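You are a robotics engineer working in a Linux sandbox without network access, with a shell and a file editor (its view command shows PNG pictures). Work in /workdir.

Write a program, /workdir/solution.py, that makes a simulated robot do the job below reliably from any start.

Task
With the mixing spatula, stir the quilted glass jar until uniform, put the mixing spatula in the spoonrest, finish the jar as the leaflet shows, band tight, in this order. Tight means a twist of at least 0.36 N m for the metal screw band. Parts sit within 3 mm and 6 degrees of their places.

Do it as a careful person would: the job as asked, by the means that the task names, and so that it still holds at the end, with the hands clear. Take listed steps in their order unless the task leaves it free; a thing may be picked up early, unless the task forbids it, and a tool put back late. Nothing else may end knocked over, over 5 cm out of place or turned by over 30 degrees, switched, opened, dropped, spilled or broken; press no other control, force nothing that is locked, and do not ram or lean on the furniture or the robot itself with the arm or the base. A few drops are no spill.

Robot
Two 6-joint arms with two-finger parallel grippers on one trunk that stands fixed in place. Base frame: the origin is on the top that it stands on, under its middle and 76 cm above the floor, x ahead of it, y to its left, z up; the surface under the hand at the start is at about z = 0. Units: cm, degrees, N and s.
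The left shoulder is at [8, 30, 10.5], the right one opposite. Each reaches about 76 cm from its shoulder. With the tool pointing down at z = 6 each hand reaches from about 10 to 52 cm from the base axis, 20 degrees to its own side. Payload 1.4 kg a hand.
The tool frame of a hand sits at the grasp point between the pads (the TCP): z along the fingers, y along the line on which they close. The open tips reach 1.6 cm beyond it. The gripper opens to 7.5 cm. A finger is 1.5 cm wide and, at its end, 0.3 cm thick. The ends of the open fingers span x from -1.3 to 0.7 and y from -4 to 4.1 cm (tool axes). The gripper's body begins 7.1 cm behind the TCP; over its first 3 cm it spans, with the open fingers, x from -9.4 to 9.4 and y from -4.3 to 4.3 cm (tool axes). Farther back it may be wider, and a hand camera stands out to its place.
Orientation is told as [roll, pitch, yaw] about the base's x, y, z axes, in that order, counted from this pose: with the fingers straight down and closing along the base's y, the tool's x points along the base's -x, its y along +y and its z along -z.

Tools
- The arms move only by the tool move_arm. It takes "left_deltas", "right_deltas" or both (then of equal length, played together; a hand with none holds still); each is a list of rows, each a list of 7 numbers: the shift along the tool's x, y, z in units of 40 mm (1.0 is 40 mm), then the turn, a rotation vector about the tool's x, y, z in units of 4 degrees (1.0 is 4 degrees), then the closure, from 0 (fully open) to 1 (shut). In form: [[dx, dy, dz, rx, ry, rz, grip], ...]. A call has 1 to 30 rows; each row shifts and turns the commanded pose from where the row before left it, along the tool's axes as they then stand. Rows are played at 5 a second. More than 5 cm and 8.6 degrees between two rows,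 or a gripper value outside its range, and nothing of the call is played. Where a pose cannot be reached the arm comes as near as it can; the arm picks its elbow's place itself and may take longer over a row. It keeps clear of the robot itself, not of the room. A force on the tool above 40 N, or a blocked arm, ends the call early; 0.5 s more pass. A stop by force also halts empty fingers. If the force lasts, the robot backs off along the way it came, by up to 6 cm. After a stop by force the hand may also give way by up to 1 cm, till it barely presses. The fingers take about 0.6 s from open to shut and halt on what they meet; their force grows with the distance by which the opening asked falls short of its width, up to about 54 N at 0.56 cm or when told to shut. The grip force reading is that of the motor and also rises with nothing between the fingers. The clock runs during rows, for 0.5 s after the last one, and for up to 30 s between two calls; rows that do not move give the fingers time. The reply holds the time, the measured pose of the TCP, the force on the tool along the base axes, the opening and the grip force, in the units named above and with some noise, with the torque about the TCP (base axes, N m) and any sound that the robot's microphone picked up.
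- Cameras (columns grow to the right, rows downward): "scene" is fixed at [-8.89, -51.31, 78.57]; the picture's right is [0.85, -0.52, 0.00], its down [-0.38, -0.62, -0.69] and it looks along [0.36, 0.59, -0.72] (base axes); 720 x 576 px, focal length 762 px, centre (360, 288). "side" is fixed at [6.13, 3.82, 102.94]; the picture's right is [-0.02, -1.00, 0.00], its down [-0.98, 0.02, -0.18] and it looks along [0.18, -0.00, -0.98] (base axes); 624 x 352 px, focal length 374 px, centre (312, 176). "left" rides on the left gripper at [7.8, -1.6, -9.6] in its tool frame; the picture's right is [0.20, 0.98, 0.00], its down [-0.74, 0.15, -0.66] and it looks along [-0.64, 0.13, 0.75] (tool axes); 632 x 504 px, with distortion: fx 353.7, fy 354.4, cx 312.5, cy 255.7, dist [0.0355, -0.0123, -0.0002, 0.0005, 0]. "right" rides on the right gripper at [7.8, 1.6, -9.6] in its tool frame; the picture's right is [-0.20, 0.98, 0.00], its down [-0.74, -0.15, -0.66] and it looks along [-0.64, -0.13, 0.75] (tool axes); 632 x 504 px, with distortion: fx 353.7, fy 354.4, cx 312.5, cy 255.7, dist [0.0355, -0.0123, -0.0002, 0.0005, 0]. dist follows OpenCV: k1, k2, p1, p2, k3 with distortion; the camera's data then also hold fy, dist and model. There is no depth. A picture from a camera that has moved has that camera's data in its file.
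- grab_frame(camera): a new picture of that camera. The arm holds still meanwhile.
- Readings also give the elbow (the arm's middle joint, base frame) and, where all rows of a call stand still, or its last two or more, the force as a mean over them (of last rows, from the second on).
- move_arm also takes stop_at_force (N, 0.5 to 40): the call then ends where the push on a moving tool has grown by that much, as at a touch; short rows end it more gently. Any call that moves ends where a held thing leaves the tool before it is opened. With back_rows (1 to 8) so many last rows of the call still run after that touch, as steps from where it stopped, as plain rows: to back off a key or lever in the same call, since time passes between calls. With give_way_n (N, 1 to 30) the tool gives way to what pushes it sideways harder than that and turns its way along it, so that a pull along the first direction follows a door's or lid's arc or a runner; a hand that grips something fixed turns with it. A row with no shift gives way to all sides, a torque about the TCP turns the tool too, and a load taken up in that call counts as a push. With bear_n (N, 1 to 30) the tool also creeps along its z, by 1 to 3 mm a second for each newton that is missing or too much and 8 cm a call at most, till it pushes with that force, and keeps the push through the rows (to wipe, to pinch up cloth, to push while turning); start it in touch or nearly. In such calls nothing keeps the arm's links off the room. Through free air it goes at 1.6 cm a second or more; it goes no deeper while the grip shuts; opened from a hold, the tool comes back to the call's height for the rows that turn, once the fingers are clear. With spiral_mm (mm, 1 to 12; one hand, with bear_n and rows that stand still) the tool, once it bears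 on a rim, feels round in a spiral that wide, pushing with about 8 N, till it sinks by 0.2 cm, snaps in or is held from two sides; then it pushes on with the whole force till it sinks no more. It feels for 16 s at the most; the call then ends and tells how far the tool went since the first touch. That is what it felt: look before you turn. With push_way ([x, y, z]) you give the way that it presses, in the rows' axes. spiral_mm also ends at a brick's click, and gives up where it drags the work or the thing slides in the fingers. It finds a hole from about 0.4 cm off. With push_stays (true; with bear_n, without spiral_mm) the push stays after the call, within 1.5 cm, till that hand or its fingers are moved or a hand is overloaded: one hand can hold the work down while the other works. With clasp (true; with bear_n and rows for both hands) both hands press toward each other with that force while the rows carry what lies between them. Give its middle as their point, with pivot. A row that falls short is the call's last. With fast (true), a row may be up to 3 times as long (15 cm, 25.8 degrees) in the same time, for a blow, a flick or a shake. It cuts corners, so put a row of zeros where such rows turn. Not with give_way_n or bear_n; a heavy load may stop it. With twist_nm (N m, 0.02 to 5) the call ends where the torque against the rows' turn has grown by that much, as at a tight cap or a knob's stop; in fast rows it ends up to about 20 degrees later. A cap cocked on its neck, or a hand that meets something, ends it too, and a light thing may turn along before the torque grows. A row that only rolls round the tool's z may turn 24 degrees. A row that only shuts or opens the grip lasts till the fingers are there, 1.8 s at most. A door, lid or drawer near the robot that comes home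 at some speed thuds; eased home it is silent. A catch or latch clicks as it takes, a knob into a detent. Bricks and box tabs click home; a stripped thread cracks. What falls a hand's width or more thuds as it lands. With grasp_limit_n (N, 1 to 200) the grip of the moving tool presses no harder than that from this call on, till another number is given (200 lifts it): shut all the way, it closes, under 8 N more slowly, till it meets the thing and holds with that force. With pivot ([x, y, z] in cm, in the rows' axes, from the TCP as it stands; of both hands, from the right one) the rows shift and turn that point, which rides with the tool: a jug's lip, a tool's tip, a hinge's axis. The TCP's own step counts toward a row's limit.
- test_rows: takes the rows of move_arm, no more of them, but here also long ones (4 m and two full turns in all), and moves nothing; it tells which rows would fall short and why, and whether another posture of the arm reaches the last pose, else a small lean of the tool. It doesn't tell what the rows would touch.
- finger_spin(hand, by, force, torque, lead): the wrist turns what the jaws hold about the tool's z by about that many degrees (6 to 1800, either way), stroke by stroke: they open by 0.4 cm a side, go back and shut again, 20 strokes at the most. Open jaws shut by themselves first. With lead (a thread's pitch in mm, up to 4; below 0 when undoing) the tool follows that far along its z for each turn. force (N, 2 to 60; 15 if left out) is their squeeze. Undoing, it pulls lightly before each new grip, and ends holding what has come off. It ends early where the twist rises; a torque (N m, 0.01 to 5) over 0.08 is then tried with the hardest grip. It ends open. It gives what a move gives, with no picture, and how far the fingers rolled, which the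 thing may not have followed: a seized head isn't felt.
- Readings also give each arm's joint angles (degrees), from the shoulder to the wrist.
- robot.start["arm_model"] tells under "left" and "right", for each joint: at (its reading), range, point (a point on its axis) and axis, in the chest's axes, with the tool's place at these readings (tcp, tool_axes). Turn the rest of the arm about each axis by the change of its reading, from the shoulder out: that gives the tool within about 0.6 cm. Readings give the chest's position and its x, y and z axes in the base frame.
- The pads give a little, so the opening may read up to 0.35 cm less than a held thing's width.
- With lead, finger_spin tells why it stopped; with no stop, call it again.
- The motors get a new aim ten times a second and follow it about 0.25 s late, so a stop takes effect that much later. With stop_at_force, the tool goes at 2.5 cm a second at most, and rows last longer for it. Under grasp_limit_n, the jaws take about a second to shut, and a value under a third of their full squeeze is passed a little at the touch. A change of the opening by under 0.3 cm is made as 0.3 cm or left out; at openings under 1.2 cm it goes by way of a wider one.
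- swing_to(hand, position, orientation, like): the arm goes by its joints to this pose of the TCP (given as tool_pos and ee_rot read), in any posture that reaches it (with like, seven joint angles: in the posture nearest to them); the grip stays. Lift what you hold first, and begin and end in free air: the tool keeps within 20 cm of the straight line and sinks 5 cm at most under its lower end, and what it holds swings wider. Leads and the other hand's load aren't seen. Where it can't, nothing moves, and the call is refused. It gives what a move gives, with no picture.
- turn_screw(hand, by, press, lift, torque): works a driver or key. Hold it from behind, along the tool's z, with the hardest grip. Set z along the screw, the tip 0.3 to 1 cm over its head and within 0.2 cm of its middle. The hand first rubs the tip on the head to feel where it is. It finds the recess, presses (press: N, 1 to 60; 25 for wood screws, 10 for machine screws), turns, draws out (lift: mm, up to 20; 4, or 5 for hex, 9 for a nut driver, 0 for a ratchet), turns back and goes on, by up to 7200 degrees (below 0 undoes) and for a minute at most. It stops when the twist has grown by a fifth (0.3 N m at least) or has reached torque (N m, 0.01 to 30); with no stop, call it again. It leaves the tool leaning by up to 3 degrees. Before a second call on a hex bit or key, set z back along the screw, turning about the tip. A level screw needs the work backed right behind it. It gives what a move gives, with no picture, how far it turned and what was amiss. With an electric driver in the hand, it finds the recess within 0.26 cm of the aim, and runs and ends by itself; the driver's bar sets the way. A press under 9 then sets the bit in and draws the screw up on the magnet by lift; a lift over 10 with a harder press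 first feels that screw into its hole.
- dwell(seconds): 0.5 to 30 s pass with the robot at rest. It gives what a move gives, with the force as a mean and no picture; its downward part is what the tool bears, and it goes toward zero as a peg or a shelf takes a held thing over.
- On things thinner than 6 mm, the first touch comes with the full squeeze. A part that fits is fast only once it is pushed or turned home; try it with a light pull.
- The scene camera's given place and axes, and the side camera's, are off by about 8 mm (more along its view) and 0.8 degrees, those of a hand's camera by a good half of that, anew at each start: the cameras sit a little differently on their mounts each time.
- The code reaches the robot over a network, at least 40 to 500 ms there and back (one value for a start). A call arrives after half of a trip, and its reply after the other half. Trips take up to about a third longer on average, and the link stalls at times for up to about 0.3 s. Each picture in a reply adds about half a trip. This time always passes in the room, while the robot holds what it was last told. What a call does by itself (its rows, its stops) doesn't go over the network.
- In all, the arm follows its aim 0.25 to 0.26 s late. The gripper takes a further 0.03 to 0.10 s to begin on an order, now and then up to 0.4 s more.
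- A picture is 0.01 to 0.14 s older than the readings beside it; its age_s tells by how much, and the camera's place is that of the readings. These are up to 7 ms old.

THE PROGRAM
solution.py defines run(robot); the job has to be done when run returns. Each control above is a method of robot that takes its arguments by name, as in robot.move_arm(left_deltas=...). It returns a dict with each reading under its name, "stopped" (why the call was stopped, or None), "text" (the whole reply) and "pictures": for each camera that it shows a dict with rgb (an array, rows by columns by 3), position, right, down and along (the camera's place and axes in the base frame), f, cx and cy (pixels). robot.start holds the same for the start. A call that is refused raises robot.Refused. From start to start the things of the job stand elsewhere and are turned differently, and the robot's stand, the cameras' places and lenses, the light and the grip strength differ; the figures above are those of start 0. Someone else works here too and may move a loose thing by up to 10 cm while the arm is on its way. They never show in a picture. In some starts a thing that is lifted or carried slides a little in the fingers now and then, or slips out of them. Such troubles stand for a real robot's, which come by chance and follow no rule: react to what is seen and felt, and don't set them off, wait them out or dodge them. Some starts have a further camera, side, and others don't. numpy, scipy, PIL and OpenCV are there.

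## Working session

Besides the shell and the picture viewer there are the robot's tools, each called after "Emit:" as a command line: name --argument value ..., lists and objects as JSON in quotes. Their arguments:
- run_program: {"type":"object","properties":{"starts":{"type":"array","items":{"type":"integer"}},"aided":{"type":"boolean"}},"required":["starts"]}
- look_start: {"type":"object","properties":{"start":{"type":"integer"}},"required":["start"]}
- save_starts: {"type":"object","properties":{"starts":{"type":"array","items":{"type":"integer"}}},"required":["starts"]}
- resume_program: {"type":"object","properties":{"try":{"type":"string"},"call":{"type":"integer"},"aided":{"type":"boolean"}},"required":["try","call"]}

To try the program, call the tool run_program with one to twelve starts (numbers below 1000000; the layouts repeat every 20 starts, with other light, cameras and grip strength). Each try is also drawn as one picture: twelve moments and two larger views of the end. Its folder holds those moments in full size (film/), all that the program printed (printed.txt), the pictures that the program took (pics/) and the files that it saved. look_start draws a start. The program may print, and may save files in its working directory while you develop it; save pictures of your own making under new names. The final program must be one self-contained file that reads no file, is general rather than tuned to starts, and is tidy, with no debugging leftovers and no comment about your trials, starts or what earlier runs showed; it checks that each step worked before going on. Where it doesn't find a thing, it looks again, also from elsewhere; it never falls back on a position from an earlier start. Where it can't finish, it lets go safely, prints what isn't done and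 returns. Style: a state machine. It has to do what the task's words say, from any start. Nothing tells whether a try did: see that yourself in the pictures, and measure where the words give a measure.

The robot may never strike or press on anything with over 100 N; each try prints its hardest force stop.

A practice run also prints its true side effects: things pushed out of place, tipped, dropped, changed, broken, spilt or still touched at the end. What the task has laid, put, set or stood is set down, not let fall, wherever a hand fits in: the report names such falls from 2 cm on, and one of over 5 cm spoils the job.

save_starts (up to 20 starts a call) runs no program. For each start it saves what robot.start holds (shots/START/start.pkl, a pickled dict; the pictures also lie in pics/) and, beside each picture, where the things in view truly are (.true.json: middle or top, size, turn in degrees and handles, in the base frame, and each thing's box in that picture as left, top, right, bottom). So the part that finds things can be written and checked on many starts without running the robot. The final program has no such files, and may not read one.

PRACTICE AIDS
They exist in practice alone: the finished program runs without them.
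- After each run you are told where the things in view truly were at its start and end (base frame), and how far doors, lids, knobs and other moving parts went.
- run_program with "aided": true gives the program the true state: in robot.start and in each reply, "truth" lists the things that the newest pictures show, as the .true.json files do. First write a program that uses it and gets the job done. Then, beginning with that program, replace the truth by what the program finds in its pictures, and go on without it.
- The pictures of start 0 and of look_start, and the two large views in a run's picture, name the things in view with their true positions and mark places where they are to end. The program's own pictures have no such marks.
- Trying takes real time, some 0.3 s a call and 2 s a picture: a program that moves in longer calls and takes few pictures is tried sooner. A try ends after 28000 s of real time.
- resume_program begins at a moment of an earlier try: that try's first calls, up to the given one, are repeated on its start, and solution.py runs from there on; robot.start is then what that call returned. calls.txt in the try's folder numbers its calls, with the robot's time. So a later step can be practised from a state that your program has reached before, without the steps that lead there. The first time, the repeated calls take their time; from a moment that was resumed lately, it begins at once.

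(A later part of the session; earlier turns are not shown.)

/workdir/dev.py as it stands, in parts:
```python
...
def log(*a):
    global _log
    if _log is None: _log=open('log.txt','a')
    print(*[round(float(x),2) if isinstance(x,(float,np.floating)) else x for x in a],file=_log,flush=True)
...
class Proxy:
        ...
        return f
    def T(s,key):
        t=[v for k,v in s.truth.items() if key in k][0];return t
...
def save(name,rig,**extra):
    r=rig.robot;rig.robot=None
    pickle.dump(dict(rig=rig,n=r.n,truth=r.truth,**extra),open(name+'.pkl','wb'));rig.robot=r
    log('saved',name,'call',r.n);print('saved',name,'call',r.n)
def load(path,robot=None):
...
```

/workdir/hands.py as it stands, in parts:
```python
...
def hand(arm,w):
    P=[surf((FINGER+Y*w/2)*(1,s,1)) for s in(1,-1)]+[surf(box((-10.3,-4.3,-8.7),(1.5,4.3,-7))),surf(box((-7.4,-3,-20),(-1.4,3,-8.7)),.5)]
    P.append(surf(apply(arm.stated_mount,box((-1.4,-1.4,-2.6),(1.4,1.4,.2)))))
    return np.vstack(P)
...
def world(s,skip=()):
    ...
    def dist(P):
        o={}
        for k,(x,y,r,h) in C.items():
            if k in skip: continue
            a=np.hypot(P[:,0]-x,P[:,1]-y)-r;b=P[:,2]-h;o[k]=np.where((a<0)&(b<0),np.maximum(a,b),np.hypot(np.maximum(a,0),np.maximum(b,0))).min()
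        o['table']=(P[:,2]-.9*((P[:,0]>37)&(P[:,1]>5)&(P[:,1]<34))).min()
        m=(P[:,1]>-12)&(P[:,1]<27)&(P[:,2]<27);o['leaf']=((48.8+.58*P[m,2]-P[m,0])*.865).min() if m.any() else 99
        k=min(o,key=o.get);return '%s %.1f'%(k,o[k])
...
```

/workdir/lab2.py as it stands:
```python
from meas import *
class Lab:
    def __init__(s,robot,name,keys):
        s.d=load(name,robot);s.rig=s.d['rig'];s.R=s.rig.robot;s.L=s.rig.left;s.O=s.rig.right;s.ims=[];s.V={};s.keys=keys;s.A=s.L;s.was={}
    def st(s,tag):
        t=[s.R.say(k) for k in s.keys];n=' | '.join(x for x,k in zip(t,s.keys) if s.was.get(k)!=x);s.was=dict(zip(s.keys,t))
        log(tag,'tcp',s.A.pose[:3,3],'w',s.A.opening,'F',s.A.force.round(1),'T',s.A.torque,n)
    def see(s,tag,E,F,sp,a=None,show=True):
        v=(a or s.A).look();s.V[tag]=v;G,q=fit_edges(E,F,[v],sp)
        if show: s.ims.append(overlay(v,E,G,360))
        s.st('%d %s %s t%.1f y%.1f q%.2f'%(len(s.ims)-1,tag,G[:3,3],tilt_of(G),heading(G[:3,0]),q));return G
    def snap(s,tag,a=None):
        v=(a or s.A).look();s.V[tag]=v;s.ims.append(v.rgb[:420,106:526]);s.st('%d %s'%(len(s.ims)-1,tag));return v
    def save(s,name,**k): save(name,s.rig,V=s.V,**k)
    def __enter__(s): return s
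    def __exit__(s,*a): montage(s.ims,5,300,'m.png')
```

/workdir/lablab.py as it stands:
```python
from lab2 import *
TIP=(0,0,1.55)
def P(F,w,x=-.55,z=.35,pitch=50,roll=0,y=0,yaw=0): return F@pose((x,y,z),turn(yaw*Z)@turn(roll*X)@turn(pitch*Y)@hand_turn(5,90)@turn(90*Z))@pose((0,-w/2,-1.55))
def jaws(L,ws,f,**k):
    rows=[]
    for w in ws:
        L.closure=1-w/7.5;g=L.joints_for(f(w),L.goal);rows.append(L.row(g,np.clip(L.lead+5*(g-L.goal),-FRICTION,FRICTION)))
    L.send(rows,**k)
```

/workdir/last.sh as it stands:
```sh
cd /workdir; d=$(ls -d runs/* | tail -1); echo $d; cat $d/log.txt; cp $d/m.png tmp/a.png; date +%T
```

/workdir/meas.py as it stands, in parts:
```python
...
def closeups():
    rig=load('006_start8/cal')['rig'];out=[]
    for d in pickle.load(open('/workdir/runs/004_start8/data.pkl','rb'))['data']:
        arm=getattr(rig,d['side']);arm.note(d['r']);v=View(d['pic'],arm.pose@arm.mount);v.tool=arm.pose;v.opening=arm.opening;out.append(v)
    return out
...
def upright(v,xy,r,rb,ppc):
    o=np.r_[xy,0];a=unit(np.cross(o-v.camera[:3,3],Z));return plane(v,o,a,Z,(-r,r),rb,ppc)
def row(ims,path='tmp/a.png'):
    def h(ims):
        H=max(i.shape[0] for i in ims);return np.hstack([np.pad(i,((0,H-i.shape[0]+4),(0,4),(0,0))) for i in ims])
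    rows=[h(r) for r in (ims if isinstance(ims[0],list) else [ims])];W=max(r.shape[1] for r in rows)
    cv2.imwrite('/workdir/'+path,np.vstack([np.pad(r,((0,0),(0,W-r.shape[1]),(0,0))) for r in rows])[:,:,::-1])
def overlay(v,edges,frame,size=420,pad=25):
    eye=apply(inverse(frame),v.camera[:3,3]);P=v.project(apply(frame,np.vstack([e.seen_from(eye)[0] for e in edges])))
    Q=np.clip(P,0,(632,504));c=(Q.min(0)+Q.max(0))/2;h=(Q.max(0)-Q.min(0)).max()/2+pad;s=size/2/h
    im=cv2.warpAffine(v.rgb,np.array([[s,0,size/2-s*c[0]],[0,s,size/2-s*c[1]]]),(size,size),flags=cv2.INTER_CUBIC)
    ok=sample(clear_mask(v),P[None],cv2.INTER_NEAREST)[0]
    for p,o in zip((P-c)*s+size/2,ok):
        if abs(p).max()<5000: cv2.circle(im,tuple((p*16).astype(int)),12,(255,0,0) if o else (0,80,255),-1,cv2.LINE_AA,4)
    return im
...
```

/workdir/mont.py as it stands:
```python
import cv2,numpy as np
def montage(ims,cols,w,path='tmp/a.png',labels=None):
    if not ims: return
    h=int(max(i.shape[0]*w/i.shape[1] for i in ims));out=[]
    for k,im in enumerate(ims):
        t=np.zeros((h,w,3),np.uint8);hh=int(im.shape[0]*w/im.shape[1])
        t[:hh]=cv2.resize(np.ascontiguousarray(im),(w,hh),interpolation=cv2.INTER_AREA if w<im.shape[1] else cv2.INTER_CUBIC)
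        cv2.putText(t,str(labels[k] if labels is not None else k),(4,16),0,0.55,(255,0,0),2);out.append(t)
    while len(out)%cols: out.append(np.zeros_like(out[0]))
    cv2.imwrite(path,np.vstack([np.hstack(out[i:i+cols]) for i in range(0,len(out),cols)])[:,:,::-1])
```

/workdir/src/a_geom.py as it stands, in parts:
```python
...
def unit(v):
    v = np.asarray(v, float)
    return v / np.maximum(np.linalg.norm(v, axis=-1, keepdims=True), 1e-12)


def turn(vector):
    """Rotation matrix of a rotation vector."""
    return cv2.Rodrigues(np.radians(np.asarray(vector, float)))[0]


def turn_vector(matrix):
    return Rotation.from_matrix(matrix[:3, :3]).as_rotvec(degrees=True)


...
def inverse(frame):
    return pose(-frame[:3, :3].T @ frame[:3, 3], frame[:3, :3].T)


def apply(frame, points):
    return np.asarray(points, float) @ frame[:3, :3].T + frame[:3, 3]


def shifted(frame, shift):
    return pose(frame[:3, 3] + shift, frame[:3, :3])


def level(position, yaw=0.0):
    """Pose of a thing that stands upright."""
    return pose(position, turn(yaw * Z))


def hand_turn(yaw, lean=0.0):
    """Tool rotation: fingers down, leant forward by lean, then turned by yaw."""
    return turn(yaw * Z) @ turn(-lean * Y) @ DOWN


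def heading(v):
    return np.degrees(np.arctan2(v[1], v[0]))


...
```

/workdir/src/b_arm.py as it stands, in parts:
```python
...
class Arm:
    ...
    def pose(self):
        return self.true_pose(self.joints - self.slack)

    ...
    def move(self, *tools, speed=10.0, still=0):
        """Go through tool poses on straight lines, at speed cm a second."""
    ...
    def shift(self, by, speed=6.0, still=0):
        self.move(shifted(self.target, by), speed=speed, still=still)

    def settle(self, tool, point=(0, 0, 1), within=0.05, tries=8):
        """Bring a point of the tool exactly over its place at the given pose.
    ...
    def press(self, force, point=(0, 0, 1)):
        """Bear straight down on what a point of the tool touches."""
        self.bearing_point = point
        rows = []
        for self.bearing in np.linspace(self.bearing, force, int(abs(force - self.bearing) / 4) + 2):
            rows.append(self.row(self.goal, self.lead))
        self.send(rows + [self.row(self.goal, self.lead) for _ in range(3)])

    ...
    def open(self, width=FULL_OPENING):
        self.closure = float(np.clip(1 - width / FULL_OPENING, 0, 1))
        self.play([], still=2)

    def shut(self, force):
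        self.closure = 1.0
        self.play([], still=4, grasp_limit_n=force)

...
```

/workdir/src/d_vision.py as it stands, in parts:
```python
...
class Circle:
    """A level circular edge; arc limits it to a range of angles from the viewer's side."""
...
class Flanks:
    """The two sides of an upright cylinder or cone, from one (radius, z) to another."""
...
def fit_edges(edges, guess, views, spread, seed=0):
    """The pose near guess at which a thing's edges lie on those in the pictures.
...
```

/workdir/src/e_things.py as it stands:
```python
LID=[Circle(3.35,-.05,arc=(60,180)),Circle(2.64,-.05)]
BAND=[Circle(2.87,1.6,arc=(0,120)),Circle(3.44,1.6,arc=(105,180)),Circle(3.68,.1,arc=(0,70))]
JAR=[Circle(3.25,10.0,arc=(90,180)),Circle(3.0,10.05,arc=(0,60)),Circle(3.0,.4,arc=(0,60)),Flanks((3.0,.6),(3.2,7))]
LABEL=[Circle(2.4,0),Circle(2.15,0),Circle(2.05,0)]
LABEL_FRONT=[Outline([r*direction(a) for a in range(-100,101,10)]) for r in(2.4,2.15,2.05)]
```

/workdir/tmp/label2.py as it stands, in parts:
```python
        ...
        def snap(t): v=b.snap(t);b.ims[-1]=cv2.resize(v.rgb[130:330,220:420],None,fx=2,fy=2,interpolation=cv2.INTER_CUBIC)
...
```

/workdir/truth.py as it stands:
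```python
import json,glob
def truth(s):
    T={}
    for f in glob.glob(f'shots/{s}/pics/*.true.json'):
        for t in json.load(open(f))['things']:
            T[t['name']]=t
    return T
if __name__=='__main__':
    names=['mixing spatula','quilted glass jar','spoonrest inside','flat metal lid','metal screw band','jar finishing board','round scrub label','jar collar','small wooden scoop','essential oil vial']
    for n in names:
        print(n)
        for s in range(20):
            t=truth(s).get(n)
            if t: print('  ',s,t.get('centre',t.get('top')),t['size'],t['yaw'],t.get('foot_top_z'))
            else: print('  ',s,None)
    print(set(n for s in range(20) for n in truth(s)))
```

View /workdir/tmp/a.png

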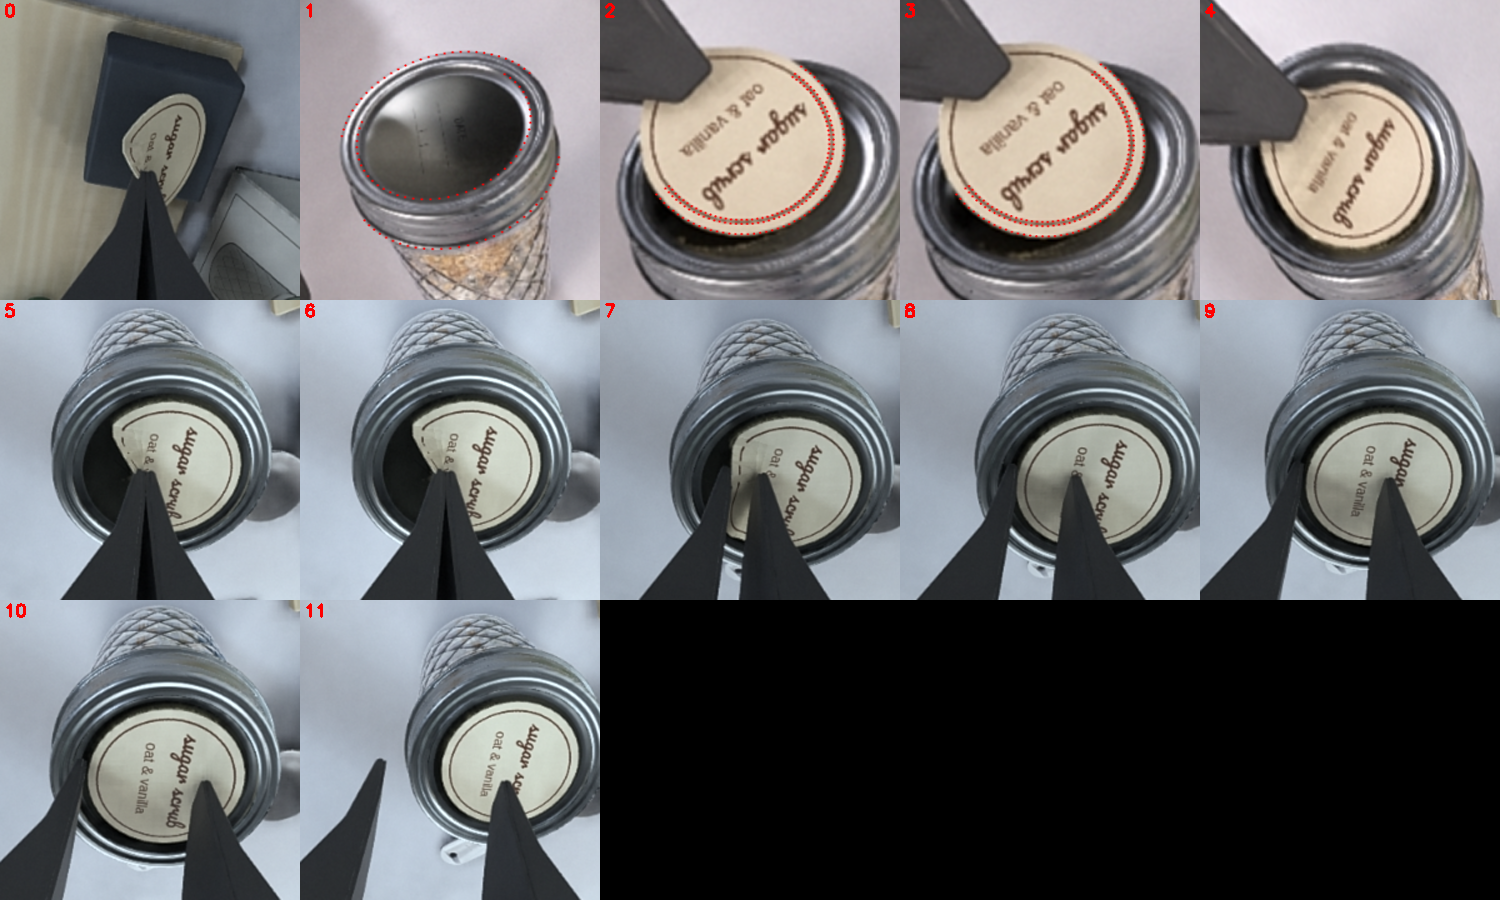

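```bash
cd /workdir; cat > t.py <<'E'
from meas import *
C=closeups();d=load('006_start8/cal');print([k for k in d])
COL=[Circle(3.0,1.5),Circle(3.95,1.5,arc=(90,180)),Circle(4.05,0.05,arc=(0,70))]+[Circle(r,1.5,y) for y in(-4.8,4.8) for r in(.55,.92)]
vs=[C[i] for i in(16,17,18,21)]
G,q=fit_edges(COL,level([41.6,12.5,.75],2),vs,[.3,.3,.3,0,0,4]);print(G[:3,3],heading(G[:,0]),q)
ims=[overlay(v,COL,G,500) for v in vs[1:]]
row([ims,[upright(C[i],xy,2,(0,9),55) for i in(16,17,18) for xy in((45.7,24.5),(45.8,19))]])
E
python3 t.py
```

```text
['rig', 'n', 'truth', 'views']
[41.48 12.46  0.62] 0.4987685706454139 0.49630917471383157
```

View /workdir/tmp/a.png

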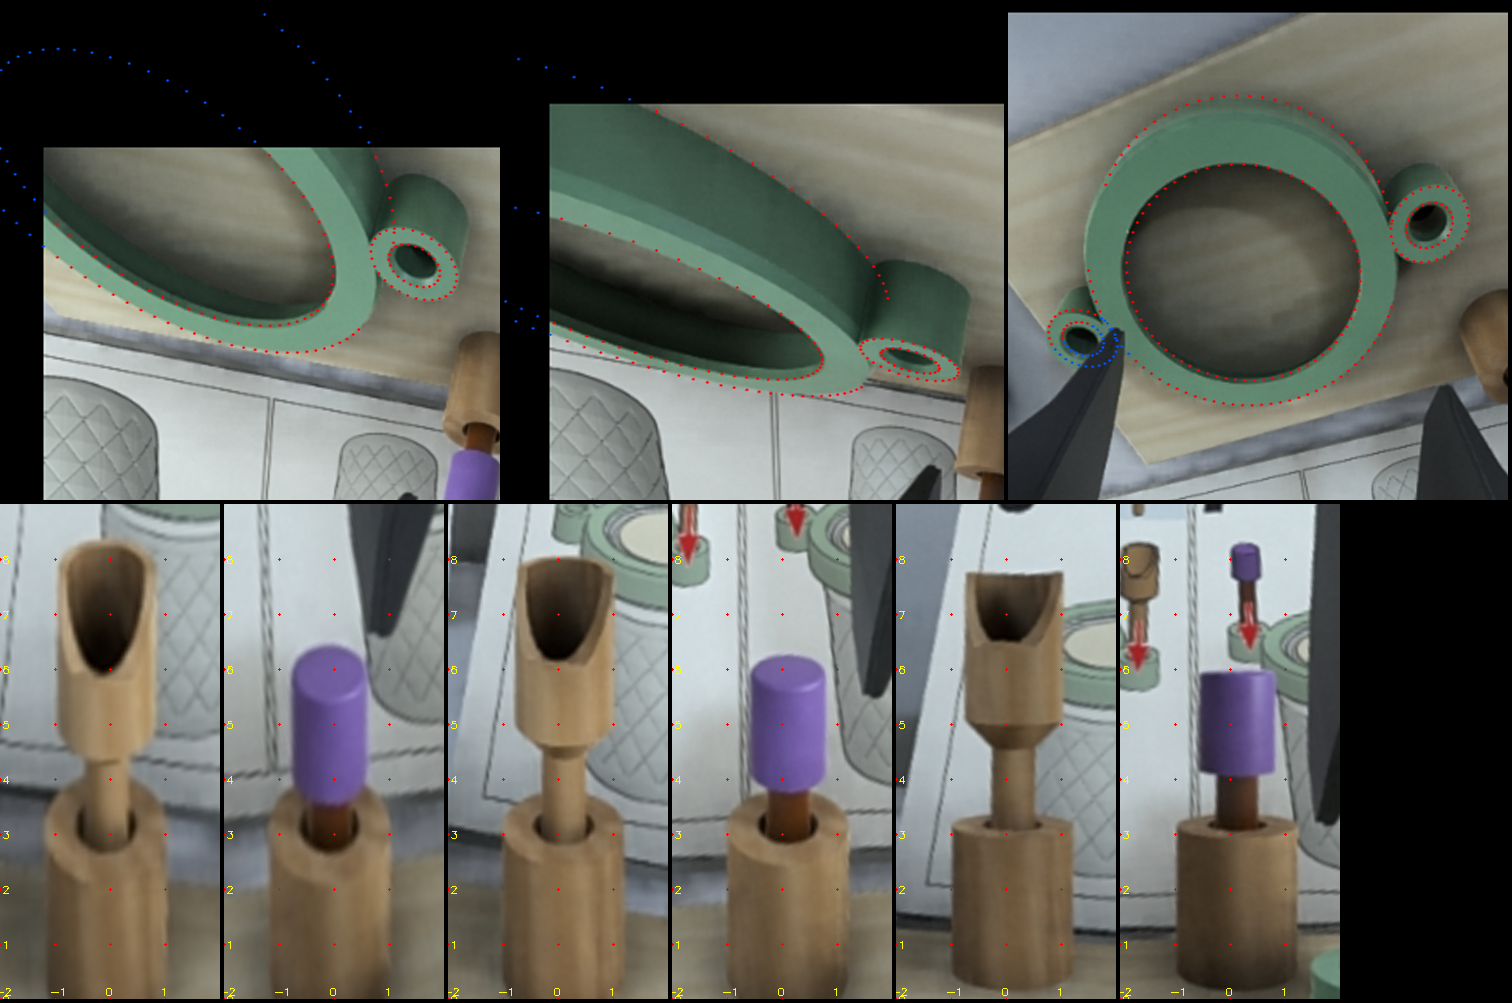

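```bash
cd /workdir && cat >> src/e_things.py <<'E'
COLLAR=[Circle(3.0,1.5),Circle(3.9,1.5,arc=(100,180)),Circle(4.03,0.05,arc=(0,70))]+[Circle(r,1.5,y) for y in(-4.8,4.8) for r in(.57,.97)]
SCOOP=[Flanks((.39,2.6),(.39,3.8)),Flanks((.88,4.6),(.88,6.9)),Circle(.88,4.5,arc=(0,80)),Circle(.88,7.2,arc=(100,180))]
VIAL=[Flanks((.37,2.6),(.37,3.2)),Flanks((.68,3.7),(.68,5.3)),Circle(.68,3.6,arc=(0,80)),Circle(.64,5.4,arc=(100,180))]
SLEEVE=[Flanks((1.1,.2),(1.1,2.4)),Circle(1.1,2.5),Circle(.53,2.5,arc=(0,110))]
STEM=[Flanks((.38,.15),(.38,2.6)),Circle(.36,.03,arc=(0,80))]
E
cat >> lablab.py <<'E'
def observe(R,point,azimuth=-70,dist=20,lean=70):
    rot=hand_turn(azimuth,-lean);ray=rot@R.mount[:3,:3]@unit([0,-.3,1]);return pose(point-dist*ray-rot@R.mount[:3,3],rot)
E
cat > solution.py <<'E'
import sys; sys.path.insert(0,'/workdir')
from lablab import *
from hands import *
def run(robot):
    with Lab(robot,'043_start8/labelfree',('collar','band')) as b:
        L,R=b.L,b.O;band=b.d['band'];g,dist=world(8,('collar','jar'))
        def obs(t): v=b.snap(t,R);b.ims[-1]=upright(v,band[:2,3],7,(4,18),25)
        def clr(): W=apply(L.pose,hand(L,3.2));log('   clear',dist(W),cKDTree(apply(R.pose,hand(R,7.5))).query(W)[0].min(),L.goal.round(),R.goal.round())
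        R.move(observe(R,band[:3,3]+1.5*Z,-70,25,72))
        col=level([41.7,12.5,.75],1)
        def G(F,up): return F@pose((0,4.95,.5+up),hand_turn(-90,20))@pose((0,0,-1.55))
        L.closure=1-3.4/7.5
        L.move(shifted(L.target,[0,2,1]),shifted(G(col,10),[-7,0,0]),G(col,5),still=1);clr()
        col=b.see('col',COLLAR,col,[.3,.3,.3,0,0,4]);band=b.see('band',BAND,band,[.3,.3,.1,0,0,0],R)
        L.move(G(col,1.5),speed=4);L.settle(G(col,1.5),within=.1);L.move(G(col,0),speed=3);clr();L.shut(40);b.snap('shut')
        hold=inverse(L.pose)@col
        top=level(band[:3,3]+1.6*Z,0)
        L.move(G(col,4),shifted(G(col,10),[-5,-1,0]),shifted(top@inverse(hold),[2,3,2]),shifted(top@inverse(hold),1.5*Z),still=2);clr()
        F=b.see('own',COLLAR,L.pose@hold,[.2,.2,.2,3,2,5]);F=b.see('obs',COLLAR,L.pose@hold,[.2,.2,.2,3,2,5],R);hold=inverse(L.pose)@F
        b.save('collarover',band=band,hold=hold)
        def B(th,rim,depth): return top@pose((0,-rim,-depth),turn(th*X))@pose((0,3.7,0))@inverse(hold)
        for k in((10,4.05,-1),(10,4.05,.45),(10,3.55,.45),(5,3.55,.5),(0,3.6,.5),(0,3.7,.7)):
            L.move(B(*k),speed=2,still=1);obs(str(k))
        clr();L.dip(.8);obs('dip')
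        b.save('collaron',band=band,hold=hold)
E
cp solution.py tmp/collar1.py; python3 dry.py 2>&1 | tail -1; grep clear /tmp/dry/log.txt
```

```text
IndexError: list index out of range
```

```bash
cd /workdir && sed -i "s/    def T(s,key):/    def T(s,key):\n        if not any(key in k for k in s.truth): return dict(yaw=None)/" dev.py; python3 dry.py 2>&1 | tail -5; grep clear /tmp/dry/log.txt
```

```text
                                                                                                                                  ~^^^^^^^^^
  File "/workdir/hands.py", line 17, in <lambda>
    g=lambda k:np.array([v for n,v in t.items() if k in n][0]['centre'])
                        ~~~~~~~~~~~~~~~~~~~~~~~~~~~~~~~~~~^^^
IndexError: list index out of range
```

```bash
cd /workdir && sed -i "s#f'shots/#f'/workdir/shots/#" truth.py; python3 dry.py 2>&1 | tail -2; grep clear /tmp/dry/log.txt
```

```text
saved collaron call 264
dry ok 27 s
   clear vial 1.2 13.44 [ 16.  20.  90.  63.  70. -71.] [13. 29. 94. 76. 17. 65.]
   clear vial 0.0 14.19 [ 16.  23.  98.  52.  70. -71.] [13. 29. 94. 76. 17. 65.]
   clear ped 10.3 9.66 [ 35.   3.  97.  67.  73. -52.] [13. 29. 94. 76. 17. 65.]
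   clear ped 8.2 8.4 [ 35.   3. 102.  62.  73. -52.] [13. 29. 94. 76. 17. 65.]
```

```bash
cd /workdir && sed -i "s#1-3.4/7.5#1-2.9/7.5#; s#hand(L,3.2)#hand(L,2.9)#; s#hand_turn(-90,20)#hand_turn(-90,22)#" solution.py; cp solution.py tmp/collar1.py; python3 dry.py 2>&1 | tail -1
```

```text
dry ok 27 s
```

Emit:
resume_program --try "043_start8" --call 239 --aided true

```text
start 8: the program ran to its end; ended at 472 s after 25 calls; force stops 0; side effects: gift collar is still touched; picture: runs/044_start8/film.png
truly, at the start (base frame, cm): mixing spatula middle [24.7, -13.4, 0.3], turned -8.0 degrees; quilted glass jar middle [31.1, 5.1, 5.1], turned -90.0 degrees; spoonrest inside top [42.0, -7.5, 0.4], turned -90.0 degrees; flat metal lid middle [26.0, 14.8, 2.1], turned -86.0 degrees; round scrub label middle [42.6, 30.9, 3.9], turned -88.0 degrees; jar collar middle [41.9, 12.6, 1.7], turned -88.0 degrees; small wooden scoop middle [46.0, 24.6, 4.5], turned -88.0 degrees; essential oil vial middle [46.1, 19.1, 3.6], turned -88.0 degrees; metal screw band middle [28.5, 24.9, 0.8], turned -60.0 degrees; jar finishing board middle [42.5, 20.0, 2.0], turned -88.0 degrees; lid middle [33.5, 41.5, 7.5], turned -80.0 degrees; vanilla cap middle [26.0, 34.5, 9.8], turned -78.0 degrees; medium measuring spoon middle [30.9, -25.0, 0.6], turned 7.0 degrees; small measuring spoon middle [29.1, -29.9, 0.5], turned -2.0 degrees; lavender oil bottle middle [33.5, 41.5, 4.0], turned -80.0 degrees; vanilla extract bottle middle [26.0, 34.5, 5.1], turned -78.0 degrees
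truly, at the end (base frame, cm): mixing spatula middle [24.7, -13.4, 0.3], turned -8.0 degrees; quilted glass jar middle [30.8, 5.5, 5.1], turned -157.0 degrees; spoonrest inside top [42.0, -7.5, 0.4], turned -90.0 degrees; flat metal lid middle [30.7, 5.5, 10.2], turned -153.0 degrees; round scrub label middle [30.8, 5.5, 10.4], turned -117.0 degrees; jar collar middle [30.7, 5.5, 10.1], turned -89.0 degrees; small wooden scoop middle [46.3, 24.7, 4.5], turned -90.0 degrees; essential oil vial middle [46.4, 19.2, 3.6], turned -90.0 degrees; metal screw band middle [30.8, 5.5, 9.7], turned -64.0 degrees; wooden lid rest middle [26.0, 14.8, 1.0], turned -86.0 degrees; large measuring spoon middle [31.5, -4.2, 0.9], turned 20.0 degrees; spoonrest middle [42.0, -7.5, 0.6], turned -90.0 degrees; jar finishing board middle [42.8, 20.1, 2.0], turned -89.0 degrees; vanilla cap middle [26.0, 34.5, 9.8], turned -78.0 degrees; vanilla extract bottle middle [26.0, 34.5, 5.1], turned -78.0 degrees; medium measuring spoon middle [30.9, -25.0, 0.6], turned 7.0 degrees
saved collarover call 250
saved collaron call 264
```

```bash
cd /workdir && bash last.sh
```

```text
runs/044_start8
   clear vial 1.4 13.9 [ 15.  20.  91.  62.  68. -72.] [13. 29. 94. 76. 17. 65.]
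0 col [41.65 12.59  0.8 ] t0.0 y0.1 q0.65 tcp [41.53 18.1   7.61] w 2.9 F [-2.2  0.6 -1. ] T [0.   0.01 0.05] collar [42.0, 12.7, 1.7] y-89.0 t0 | band [30.8, 5.5, 9.7] y-64.0 t0
1 band [30.47  5.17  8.8 ] t0.0 y0.0 q0.69 tcp [41.53 18.1   7.61] w 2.9 F [-2.2  0.6 -1. ] T [0.   0.01 0.05] 
   clear table -0.0 14.65 [ 15.  22.  99.  52.  68. -73.] [13. 29. 94. 76. 17. 65.]
2 shut tcp [41.58 18.1   2.54] w 1.82 F [-0.1 -0.2  1.7] T [ 0.04  0.05 -0.01] 
   clear ped 10.0 9.93 [ 34.   2.  99.  65.  71. -53.] [13. 29. 94. 76. 17. 65.]
3 own [30.42  5.22 11.61] t2.2 y1.3 q0.72 tcp [30.33 10.74 13.59] w 1.82 F [ 1.6 -0.7  0.9] T [-0.02  0.02  0.  ] collar [30.7, 5.3, 12.6] y-89.0 t0
4 obs [30.46  4.9  11.8 ] t1.4 y0.4 q0.63 tcp [30.33 10.74 13.59] w 1.82 F [ 1.6 -0.7  0.9] T [-0.02  0.02  0.  ] 
saved collarover call 250
5 (10, 4.05, -1) tcp [30.27 10.27 14.6 ] w 1.82 F [-1.4  1.2 -0.6] T [-0.02 -0.01 -0.01] collar [30.6, 5.1, 12.6] y-89.0 t10
6 (10, 4.05, 0.45) tcp [30.33 10.23 13.28] w 1.82 F [ 1.3 -1.5  0.5] T [-0.01  0.02  0.  ] collar [30.7, 5.0, 11.3] y-89.0 t10
7 (10, 3.55, 0.45) tcp [30.35 10.68 13.29] w 1.82 F [ 1.  -2.1  0.5] T [ 0.04 -0.03  0.04] collar [30.7, 5.5, 11.3] y-89.0 t10 | band [30.8, 5.6, 9.7] y-64.0 t0
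8 (5, 3.55, 0.5) tcp [30.36 10.89 12.51] w 1.82 F [ 0.2 -0.5 -0.2] T [-0.01 -0.02  0.04] collar [30.8, 5.5, 11.0] y-89.0 t5 | band [30.8, 5.5, 9.7] y-64.0 t0
9 (0, 3.6, 0.5) tcp [30.38 11.06 11.68] w 1.82 F [ 0.7 -1.4  0.2] T [0.08 0.02 0.03] collar [30.7, 5.5, 10.7] y-89.0 t2
10 (0, 3.7, 0.7) tcp [30.3  11.   11.31] w 1.8 F [ 0.2 -1.  -0.6] T [0.04 0.01 0.  ] collar [30.7, 5.5, 10.3] y-89.0 t2
   clear ped 7.7 8.99 [ 34.   1. 105.  60.  72. -54.] [13. 29. 94. 76. 17. 65.]
11 dip tcp [30.32 10.99 10.95] w 1.82 F [-0.6  1.   3.4] T [-0.08  0.02 -0.03] collar [30.7, 5.5, 10.1] y-89.0 t1
saved collaron call 264
22:53:03
```

View /workdir/tmp/a.png

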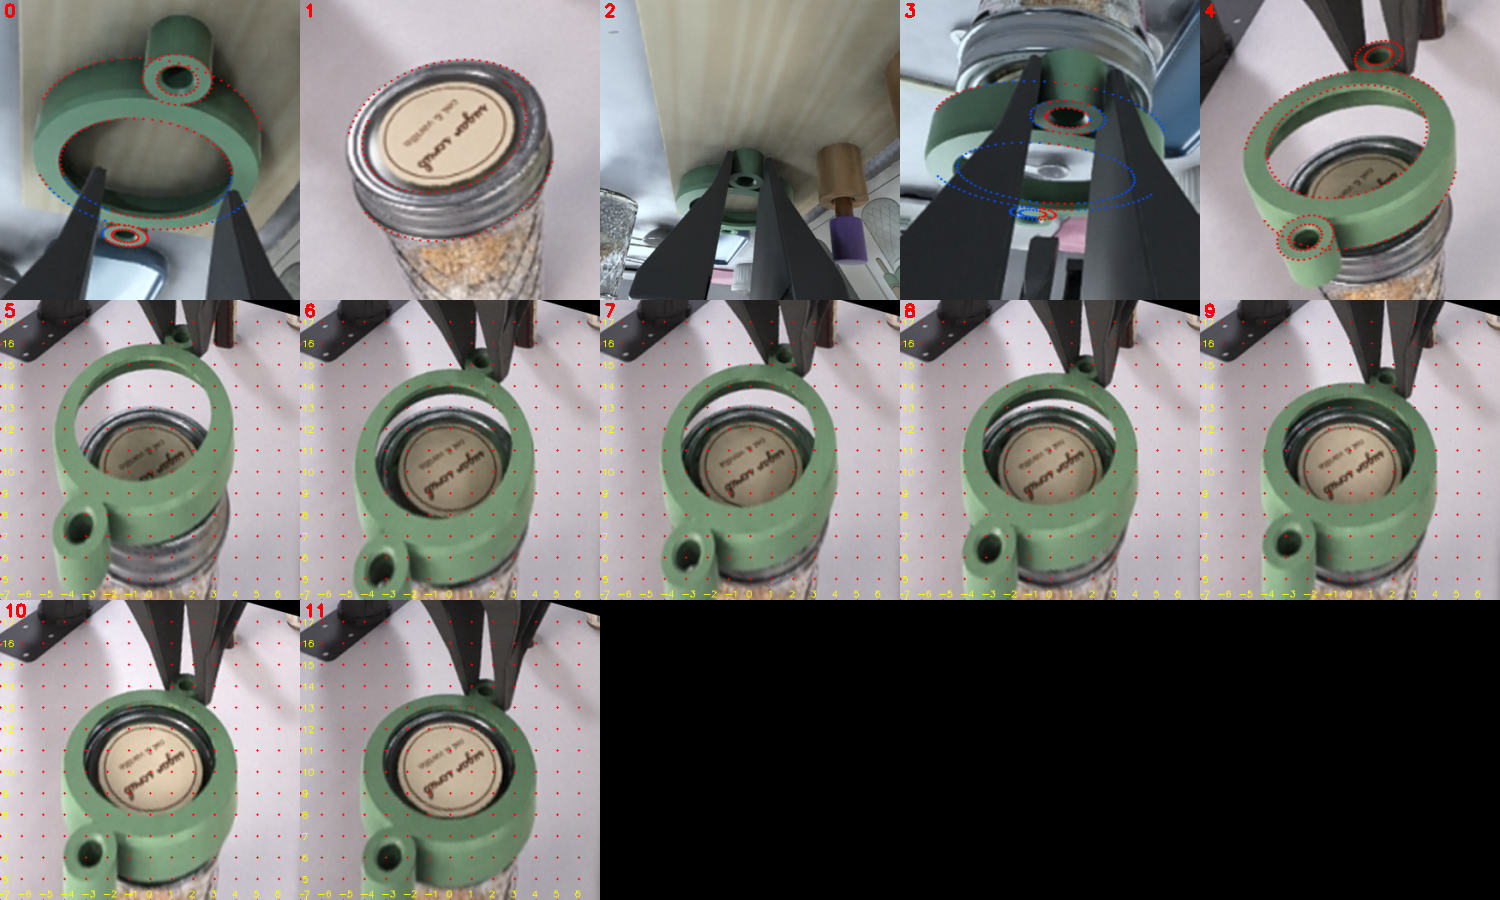

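```bash
cd /workdir; cat > solution.py <<'E'
import sys; sys.path.insert(0,'/workdir')
from lablab import *
from hands import *
def run(robot):
    with Lab(robot,'044_start8/collaron',('collar','scoop','vial')) as b:
        L,R=b.L,b.O;band=b.d['band'];g,dist=world(8,('collar','jar','scoop','vial'))
        def obs(t): v=b.snap(t,R);b.ims[-1]=upright(v,band[:2,3],7,(3,17),25)
        def clr(): W=apply(L.pose,hand(L,L.opening));log('   clear',dist(W),cKDTree(apply(R.pose,hand(R,7.5))).query(W)[0].min(),L.goal.round())
        L.open(2.9);L.shift(2.5*Z,speed=4);L.closure=1-6.6/7.5
        T=pose(band[:3,3]+1.95*Z,hand_turn(-80,13))@pose((0,0,-1.55))
        L.move(shifted(T,1.5*Z),shifted(T,.3*Z),speed=5);L.dip(.6,TIP);L.goal=L.joints;L.press(22,TIP);obs('press');L.press(0,TIP);L.shift(2.5*Z)
        R.move(observe(R,band[:3,3]+2*Z,-90,27,70),still=1)
        col=b.see('col',COLLAR,level(band[:3,3]+.45*Z),[.2,.2,.2,1,1,4],R);col=level(col[:3,3],heading(col[:,0]))
        for name,E,pin,gz,ear,deep in(('scoop',SCOOP,level([46,24.5,.75]),4.7,-4.8,4.1),('vial',VIAL,level([46.1,19,.75]),4.1,4.8,3.6)):
            def G(F,up): return F@pose((0,0,gz+up),hand_turn(0,28))@pose((0,0,-1.55))
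            L.closure=1-3.4/7.5
            L.move(shifted(G(pin,9),[-8,-5,0]),G(pin,5),still=1);clr()
            pin=b.see('pin',E+SLEEVE,pin,[.3,.3,.1,0,0,0])
            L.move(G(pin,1.5),speed=4,still=1);pin=b.see('pin2',E+SLEEVE,pin,[.2,.2,.1,0,0,0])
            L.move(G(pin,0),speed=3);L.settle(G(pin,0),within=.07);clr();L.shut(25);b.st('shut');hold=inverse(L.pose)@pin
            hole=col@pose((0,ear,1.5))
            L.move(G(pin,3.5),speed=3,still=1);b.st('out');L.move(shifted(G(pin,9),[-8,-5,0]),shifted(hole@inverse(hold),[1,2,1.5]),shifted(hole@inverse(hold),.7*Z),still=2);clr()
            for k in range(2):
                a=b.see('ownc',COLLAR,col,[.2,.2,.1,0,0,1],show=False);o=b.see('obsc',COLLAR,col,[.2,.2,.1,0,0,1],R,show=False)
                va,vo=b.V['ownc'],b.V['obsc'];hole=a@pose((0,ear,1.5));d=hole[:3,3]-apply(o,(0,ear,1.5));vo.camera=shifted(vo.camera,d);vo.tool=shifted(vo.tool,d)
                F,q=fit_edges(STEM+E[:1],L.pose@hold,[va,vo],[.2,.2,.1,2,3,0]);hold=inverse(L.pose)@F;b.V[name+str(k)]=(va,vo,F,a)
                b.ims+=[overlay(v,STEM+E[:1]+[Circle(.57,hole[2,3]-F[2,3])],F,360) for v in(va,vo)];log('  tip',apply(inverse(hole),F[:3,3]),turn_vector(F),q,d)
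                if k==0: T=shifted(hole@inverse(hold),.5*Z);L.move(T,speed=2);L.settle(T,hold[:3,3])
            b.save(name+'over',band=band,hold=hold,col=col,hole=hole)
            L.dip(F[2,3]-hole[2,3]+.7,hold[:3,3]);obs('dip');log('  tip',apply(inverse(hole)@L.pose,hold[:3,3]))
            L.move(shifted(hole@inverse(hold),-deep*Z),speed=2,still=2);obs('in');log('  tip',apply(inverse(hole)@L.pose,hold[:3,3]))
            L.open(3.2);L.shift(4.5*Z,speed=4,still=1);obs('free')
        b.save('done',band=band,col=col)
E
cp solution.py tmp/pins1.py; python3 dry.py 2>&1 | tail -2; grep clear /tmp/dry/log.txt
```

```text
saved done call 314
dry ok 71 s
   clear label 6.2 26.65 [ 8. 11. 95. 45. 93.  8.]
   clear label 1.7 27.27 [  8.  13. 105.  34.  93.   8.]
   clear pole 12.1 4.3 [ 55.  15.  76.  72. 112.  53.]
   clear leaf 6.9 21.31 [17. 14. 93. 45. 97. 16.]
   clear table 3.5 22.21 [ 16.  16. 102.  34.  97.  16.]
   clear ped 13.5 12.22 [ 45.  -3.  98.  64. 109.  42.]
```

Emit:
resume_program --try "044_start8" --call 264 --aided true

```text
start 8: the program ran to its end; ended at 573 s after 60 calls; force stops 0; side effects: none; picture: runs/045_start8/film.png
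truly, at the start (base frame, cm): mixing spatula middle [24.7, -13.4, 0.3], turned -8.0 degrees; quilted glass jar middle [31.1, 5.1, 5.1], turned -90.0 degrees; spoonrest inside top [42.0, -7.5, 0.4], turned -90.0 degrees; flat metal lid middle [26.0, 14.8, 2.1], turned -86.0 degrees; round scrub label middle [42.6, 30.9, 3.9], turned -88.0 degrees; jar collar middle [41.9, 12.6, 1.7], turned -88.0 degrees; small wooden scoop middle [46.0, 24.6, 4.5], turned -88.0 degrees; essential oil vial middle [46.1, 19.1, 3.6], turned -88.0 degrees; metal screw band middle [28.5, 24.9, 0.8], turned -60.0 degrees; jar finishing board middle [42.5, 20.0, 2.0], turned -88.0 degrees; lid middle [33.5, 41.5, 7.5], turned -80.0 degrees; vanilla cap middle [26.0, 34.5, 9.8], turned -78.0 degrees; medium measuring spoon middle [30.9, -25.0, 0.6], turned 7.0 degrees; small measuring spoon middle [29.1, -29.9, 0.5], turned -2.0 degrees; lavender oil bottle middle [33.5, 41.5, 4.0], turned -80.0 degrees; vanilla extract bottle middle [26.0, 34.5, 5.1], turned -78.0 degrees
truly, at the end (base frame, cm): mixing spatula middle [24.7, -13.4, 0.3], turned -8.0 degrees; quilted glass jar middle [30.8, 5.5, 5.1], turned -157.0 degrees; flat metal lid middle [30.7, 5.5, 10.2], turned -153.0 degrees; round scrub label middle [30.8, 5.5, 10.4], turned -117.0 degrees; jar collar middle [30.8, 5.4, 10.0], turned -90.0 degrees; small wooden scoop middle [30.8, 0.6, 10.2], turned -89.0 degrees; essential oil vial middle [30.8, 10.2, 9.8], turned -91.0 degrees; metal screw band middle [30.8, 5.5, 9.7], turned -64.0 degrees; wooden lid rest middle [26.0, 14.8, 1.0], turned -86.0 degrees; large measuring spoon middle [31.5, -4.2, 0.9], turned 20.0 degrees; spoonrest middle [42.0, -7.5, 0.6], turned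 -90.0 degrees; jar finishing board middle [42.7, 20.1, 2.0], turned -89.0 degrees; medium measuring spoon middle [30.9, -25.0, 0.6], turned 7.0 degrees; vanilla cap middle [26.0, 34.5, 9.8], turned -78.0 degrees; vanilla extract bottle middle [26.0, 34.5, 5.1], turned -78.0 degrees; small measuring spoon middle [29.1, -29.9, 0.5], turned -2.0 degrees
saved scoopover call 288
saved vialover call 317
saved done call 324
```

```bash
cd /workdir && bash last.sh | grep -v clear | sed 's/T \[[^]]*\]//'
```

```text
runs/045_start8
0 press tcp [30.34  5.55 12.01] w 6.61 F [ 0.2  0.3 21.9]  collar [30.7, 5.5, 10.0] y-89.0 t0 | scoop [46.3, 24.7, 4.5] y-90.0 t0 | vial [46.4, 19.2, 3.6] y-90.0 t0
1 col [30.46  5.06  9.22] t0.5 y0.3 q0.68 tcp [30.35  5.5  14.65] w 6.61 F [-0.1  0.8 -1.3]  
2 pin [46.02 24.34  0.63] t0.0 y0.0 q0.76 tcp [45.14 24.58 11.69] w 3.38 F [-1.3  1.1 -0.5]  
3 pin2 [46.12 24.4   0.51] t0.0 y0.0 q0.76 tcp [45.3  24.34  8.2 ] w 3.38 F [-0.7  0.7 -0.3]  
shut tcp [45.37 24.36  6.52] w 1.69 F [-0.8 -0.   0.4]  scoop [46.3, 24.6, 4.5] y-90.0 t0
out tcp [45.32 24.37  9.98] w 1.69 F [-2.6  0.9 -1.3]  scoop [46.3, 24.7, 8.0] y-90.0 t0 | vial [46.3, 19.1, 3.6] y-90.0 t0
3 ownc [30.25  5.37  9.2 ] t0.0 y0.5 q0.64 tcp [29.6   0.3  17.24] w 1.69 F [-0.5  1.6 -1.6]  scoop [30.7, 0.4, 15.1] y-90.0 t0
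3 obsc [30.36  5.15  9.21] t0.0 y0.7 q0.51 tcp [29.6   0.3  17.24] w 1.69 F [-0.5  1.6 -1.6]  
  tip [-0.16 -0.29  0.73] [-0.16  0.88  0.21] 0.87 [-0.12  0.22 -0.01]
5 ownc [30.23  5.33  9.23] t0.0 y0.6 q0.66 tcp [29.68  0.54 16.86] w 1.69 F [ 0.4 -0.5  0.3]  scoop [30.8, 0.7, 14.6] y-90.0 t1
5 obsc [30.37  5.18  9.18] t0.0 y0.1 q0.47 tcp [29.68  0.54 16.86] w 1.69 F [ 0.4 -0.5  0.3]  
  tip [0.01 0.06 0.32] [0.28 0.96 0.39] 0.86 [-0.1   0.15  0.05]
saved scoopover call 288
8 dip tcp [29.75  0.45 15.93] w 1.69 F [-0.4  0.1 -0.1]  collar [30.8, 5.5, 10.0] y-90.0 t0 | scoop [30.8, 0.7, 13.7] y-90.0 t2
  tip [-0.    0.1  -0.62]
9 in tcp [29.59  0.43 12.4 ] w 1.69 F [ 1.  -1.3  0.9]  collar [30.8, 5.4, 10.0] y-91.0 t1 | scoop [30.7, 0.6, 10.2] y-89.0 t1
  tip [ 0.01 -0.08 -4.13]
10 free tcp [29.49  0.55 16.77] w 3.2 F [-0.8  1.1 -2.2]  collar [30.8, 5.4, 10.0] y-91.0 t0 | scoop [30.7, 0.6, 10.2] y-90.0 t1
11 pin [46.03 18.88  0.62] t0.0 y0.0 q0.65 tcp [45.22 19.09 11.07] w 3.49 F [-1.7  0.5 -1.2]  
12 pin2 [46.09 18.88  0.49] t0.0 y0.0 q0.69 tcp [45.23 18.88  7.56] w 3.49 F [-0.1 -0.7  0.5]  
shut tcp [45.32 18.96  6.01] w 1.31 F [ 0.4 -0.2  0.3]  vial [46.3, 19.2, 3.6] y-90.0 t1
out tcp [45.23 18.91  9.19] w 1.3 F [-1.   0.2 -1.8]  vial [46.2, 19.1, 6.8] y-90.0 t1
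12 ownc [30.37  5.35  9.18] t0.0 y-1.0 q0.57 tcp [29.71  9.88 16.77] w 1.3 F [0.  0.4 0.3]  vial [30.7, 10.0, 14.2] y-90.0 t1
12 obsc [30.41  5.1   9.23] t0.0 y-0.9 q0.59 tcp [29.71  9.88 16.77] w 1.3 F [0.  0.4 0.3]  
  tip [-0.06 -0.26  0.76] [0.12 0.26 0.17] 0.69 [-0.04  0.25 -0.06]
14 ownc [30.38  5.38  9.18] t0.0 y-0.8 q0.56 tcp [29.79 10.21 16.48] w 1.3 F [ 0.4 -0.3  0.7]  vial [30.8, 10.3, 13.9] y-91.0 t1
14 obsc [30.39  5.11  9.23] t0.0 y-0.7 q0.59 tcp [29.79 10.21 16.48] w 1.3 F [ 0.4 -0.3  0.7]  
  tip [0.02 0.03 0.51] [ 0.47  0.66 -1.14] 0.67 [-0.01  0.27 -0.05]
saved vialover call 317
17 dip tcp [29.89 10.08 15.25] w 1.3 F [-0.3  0.4  0.3]  collar [30.8, 5.4, 10.0] y-90.0 t0 | scoop [30.8, 0.6, 10.2] y-89.0 t1 | vial [30.8, 10.2, 12.7] y-91.0 t2
  tip [-0.05  0.06 -0.73]
18 in tcp [29.75 10.17 12.45] w 1.3 F [ 1.1 -1.1  1. ]  vial [30.8, 10.2, 9.9] y-91.0 t2
  tip [ 0.05 -0.05 -3.51]
19 free tcp [29.66 10.24 16.62] w 3.2 F [-0.1  1.5 -0.6]  vial [30.8, 10.2, 9.8] y-91.0 t0
saved done call 324
23:01:53
```

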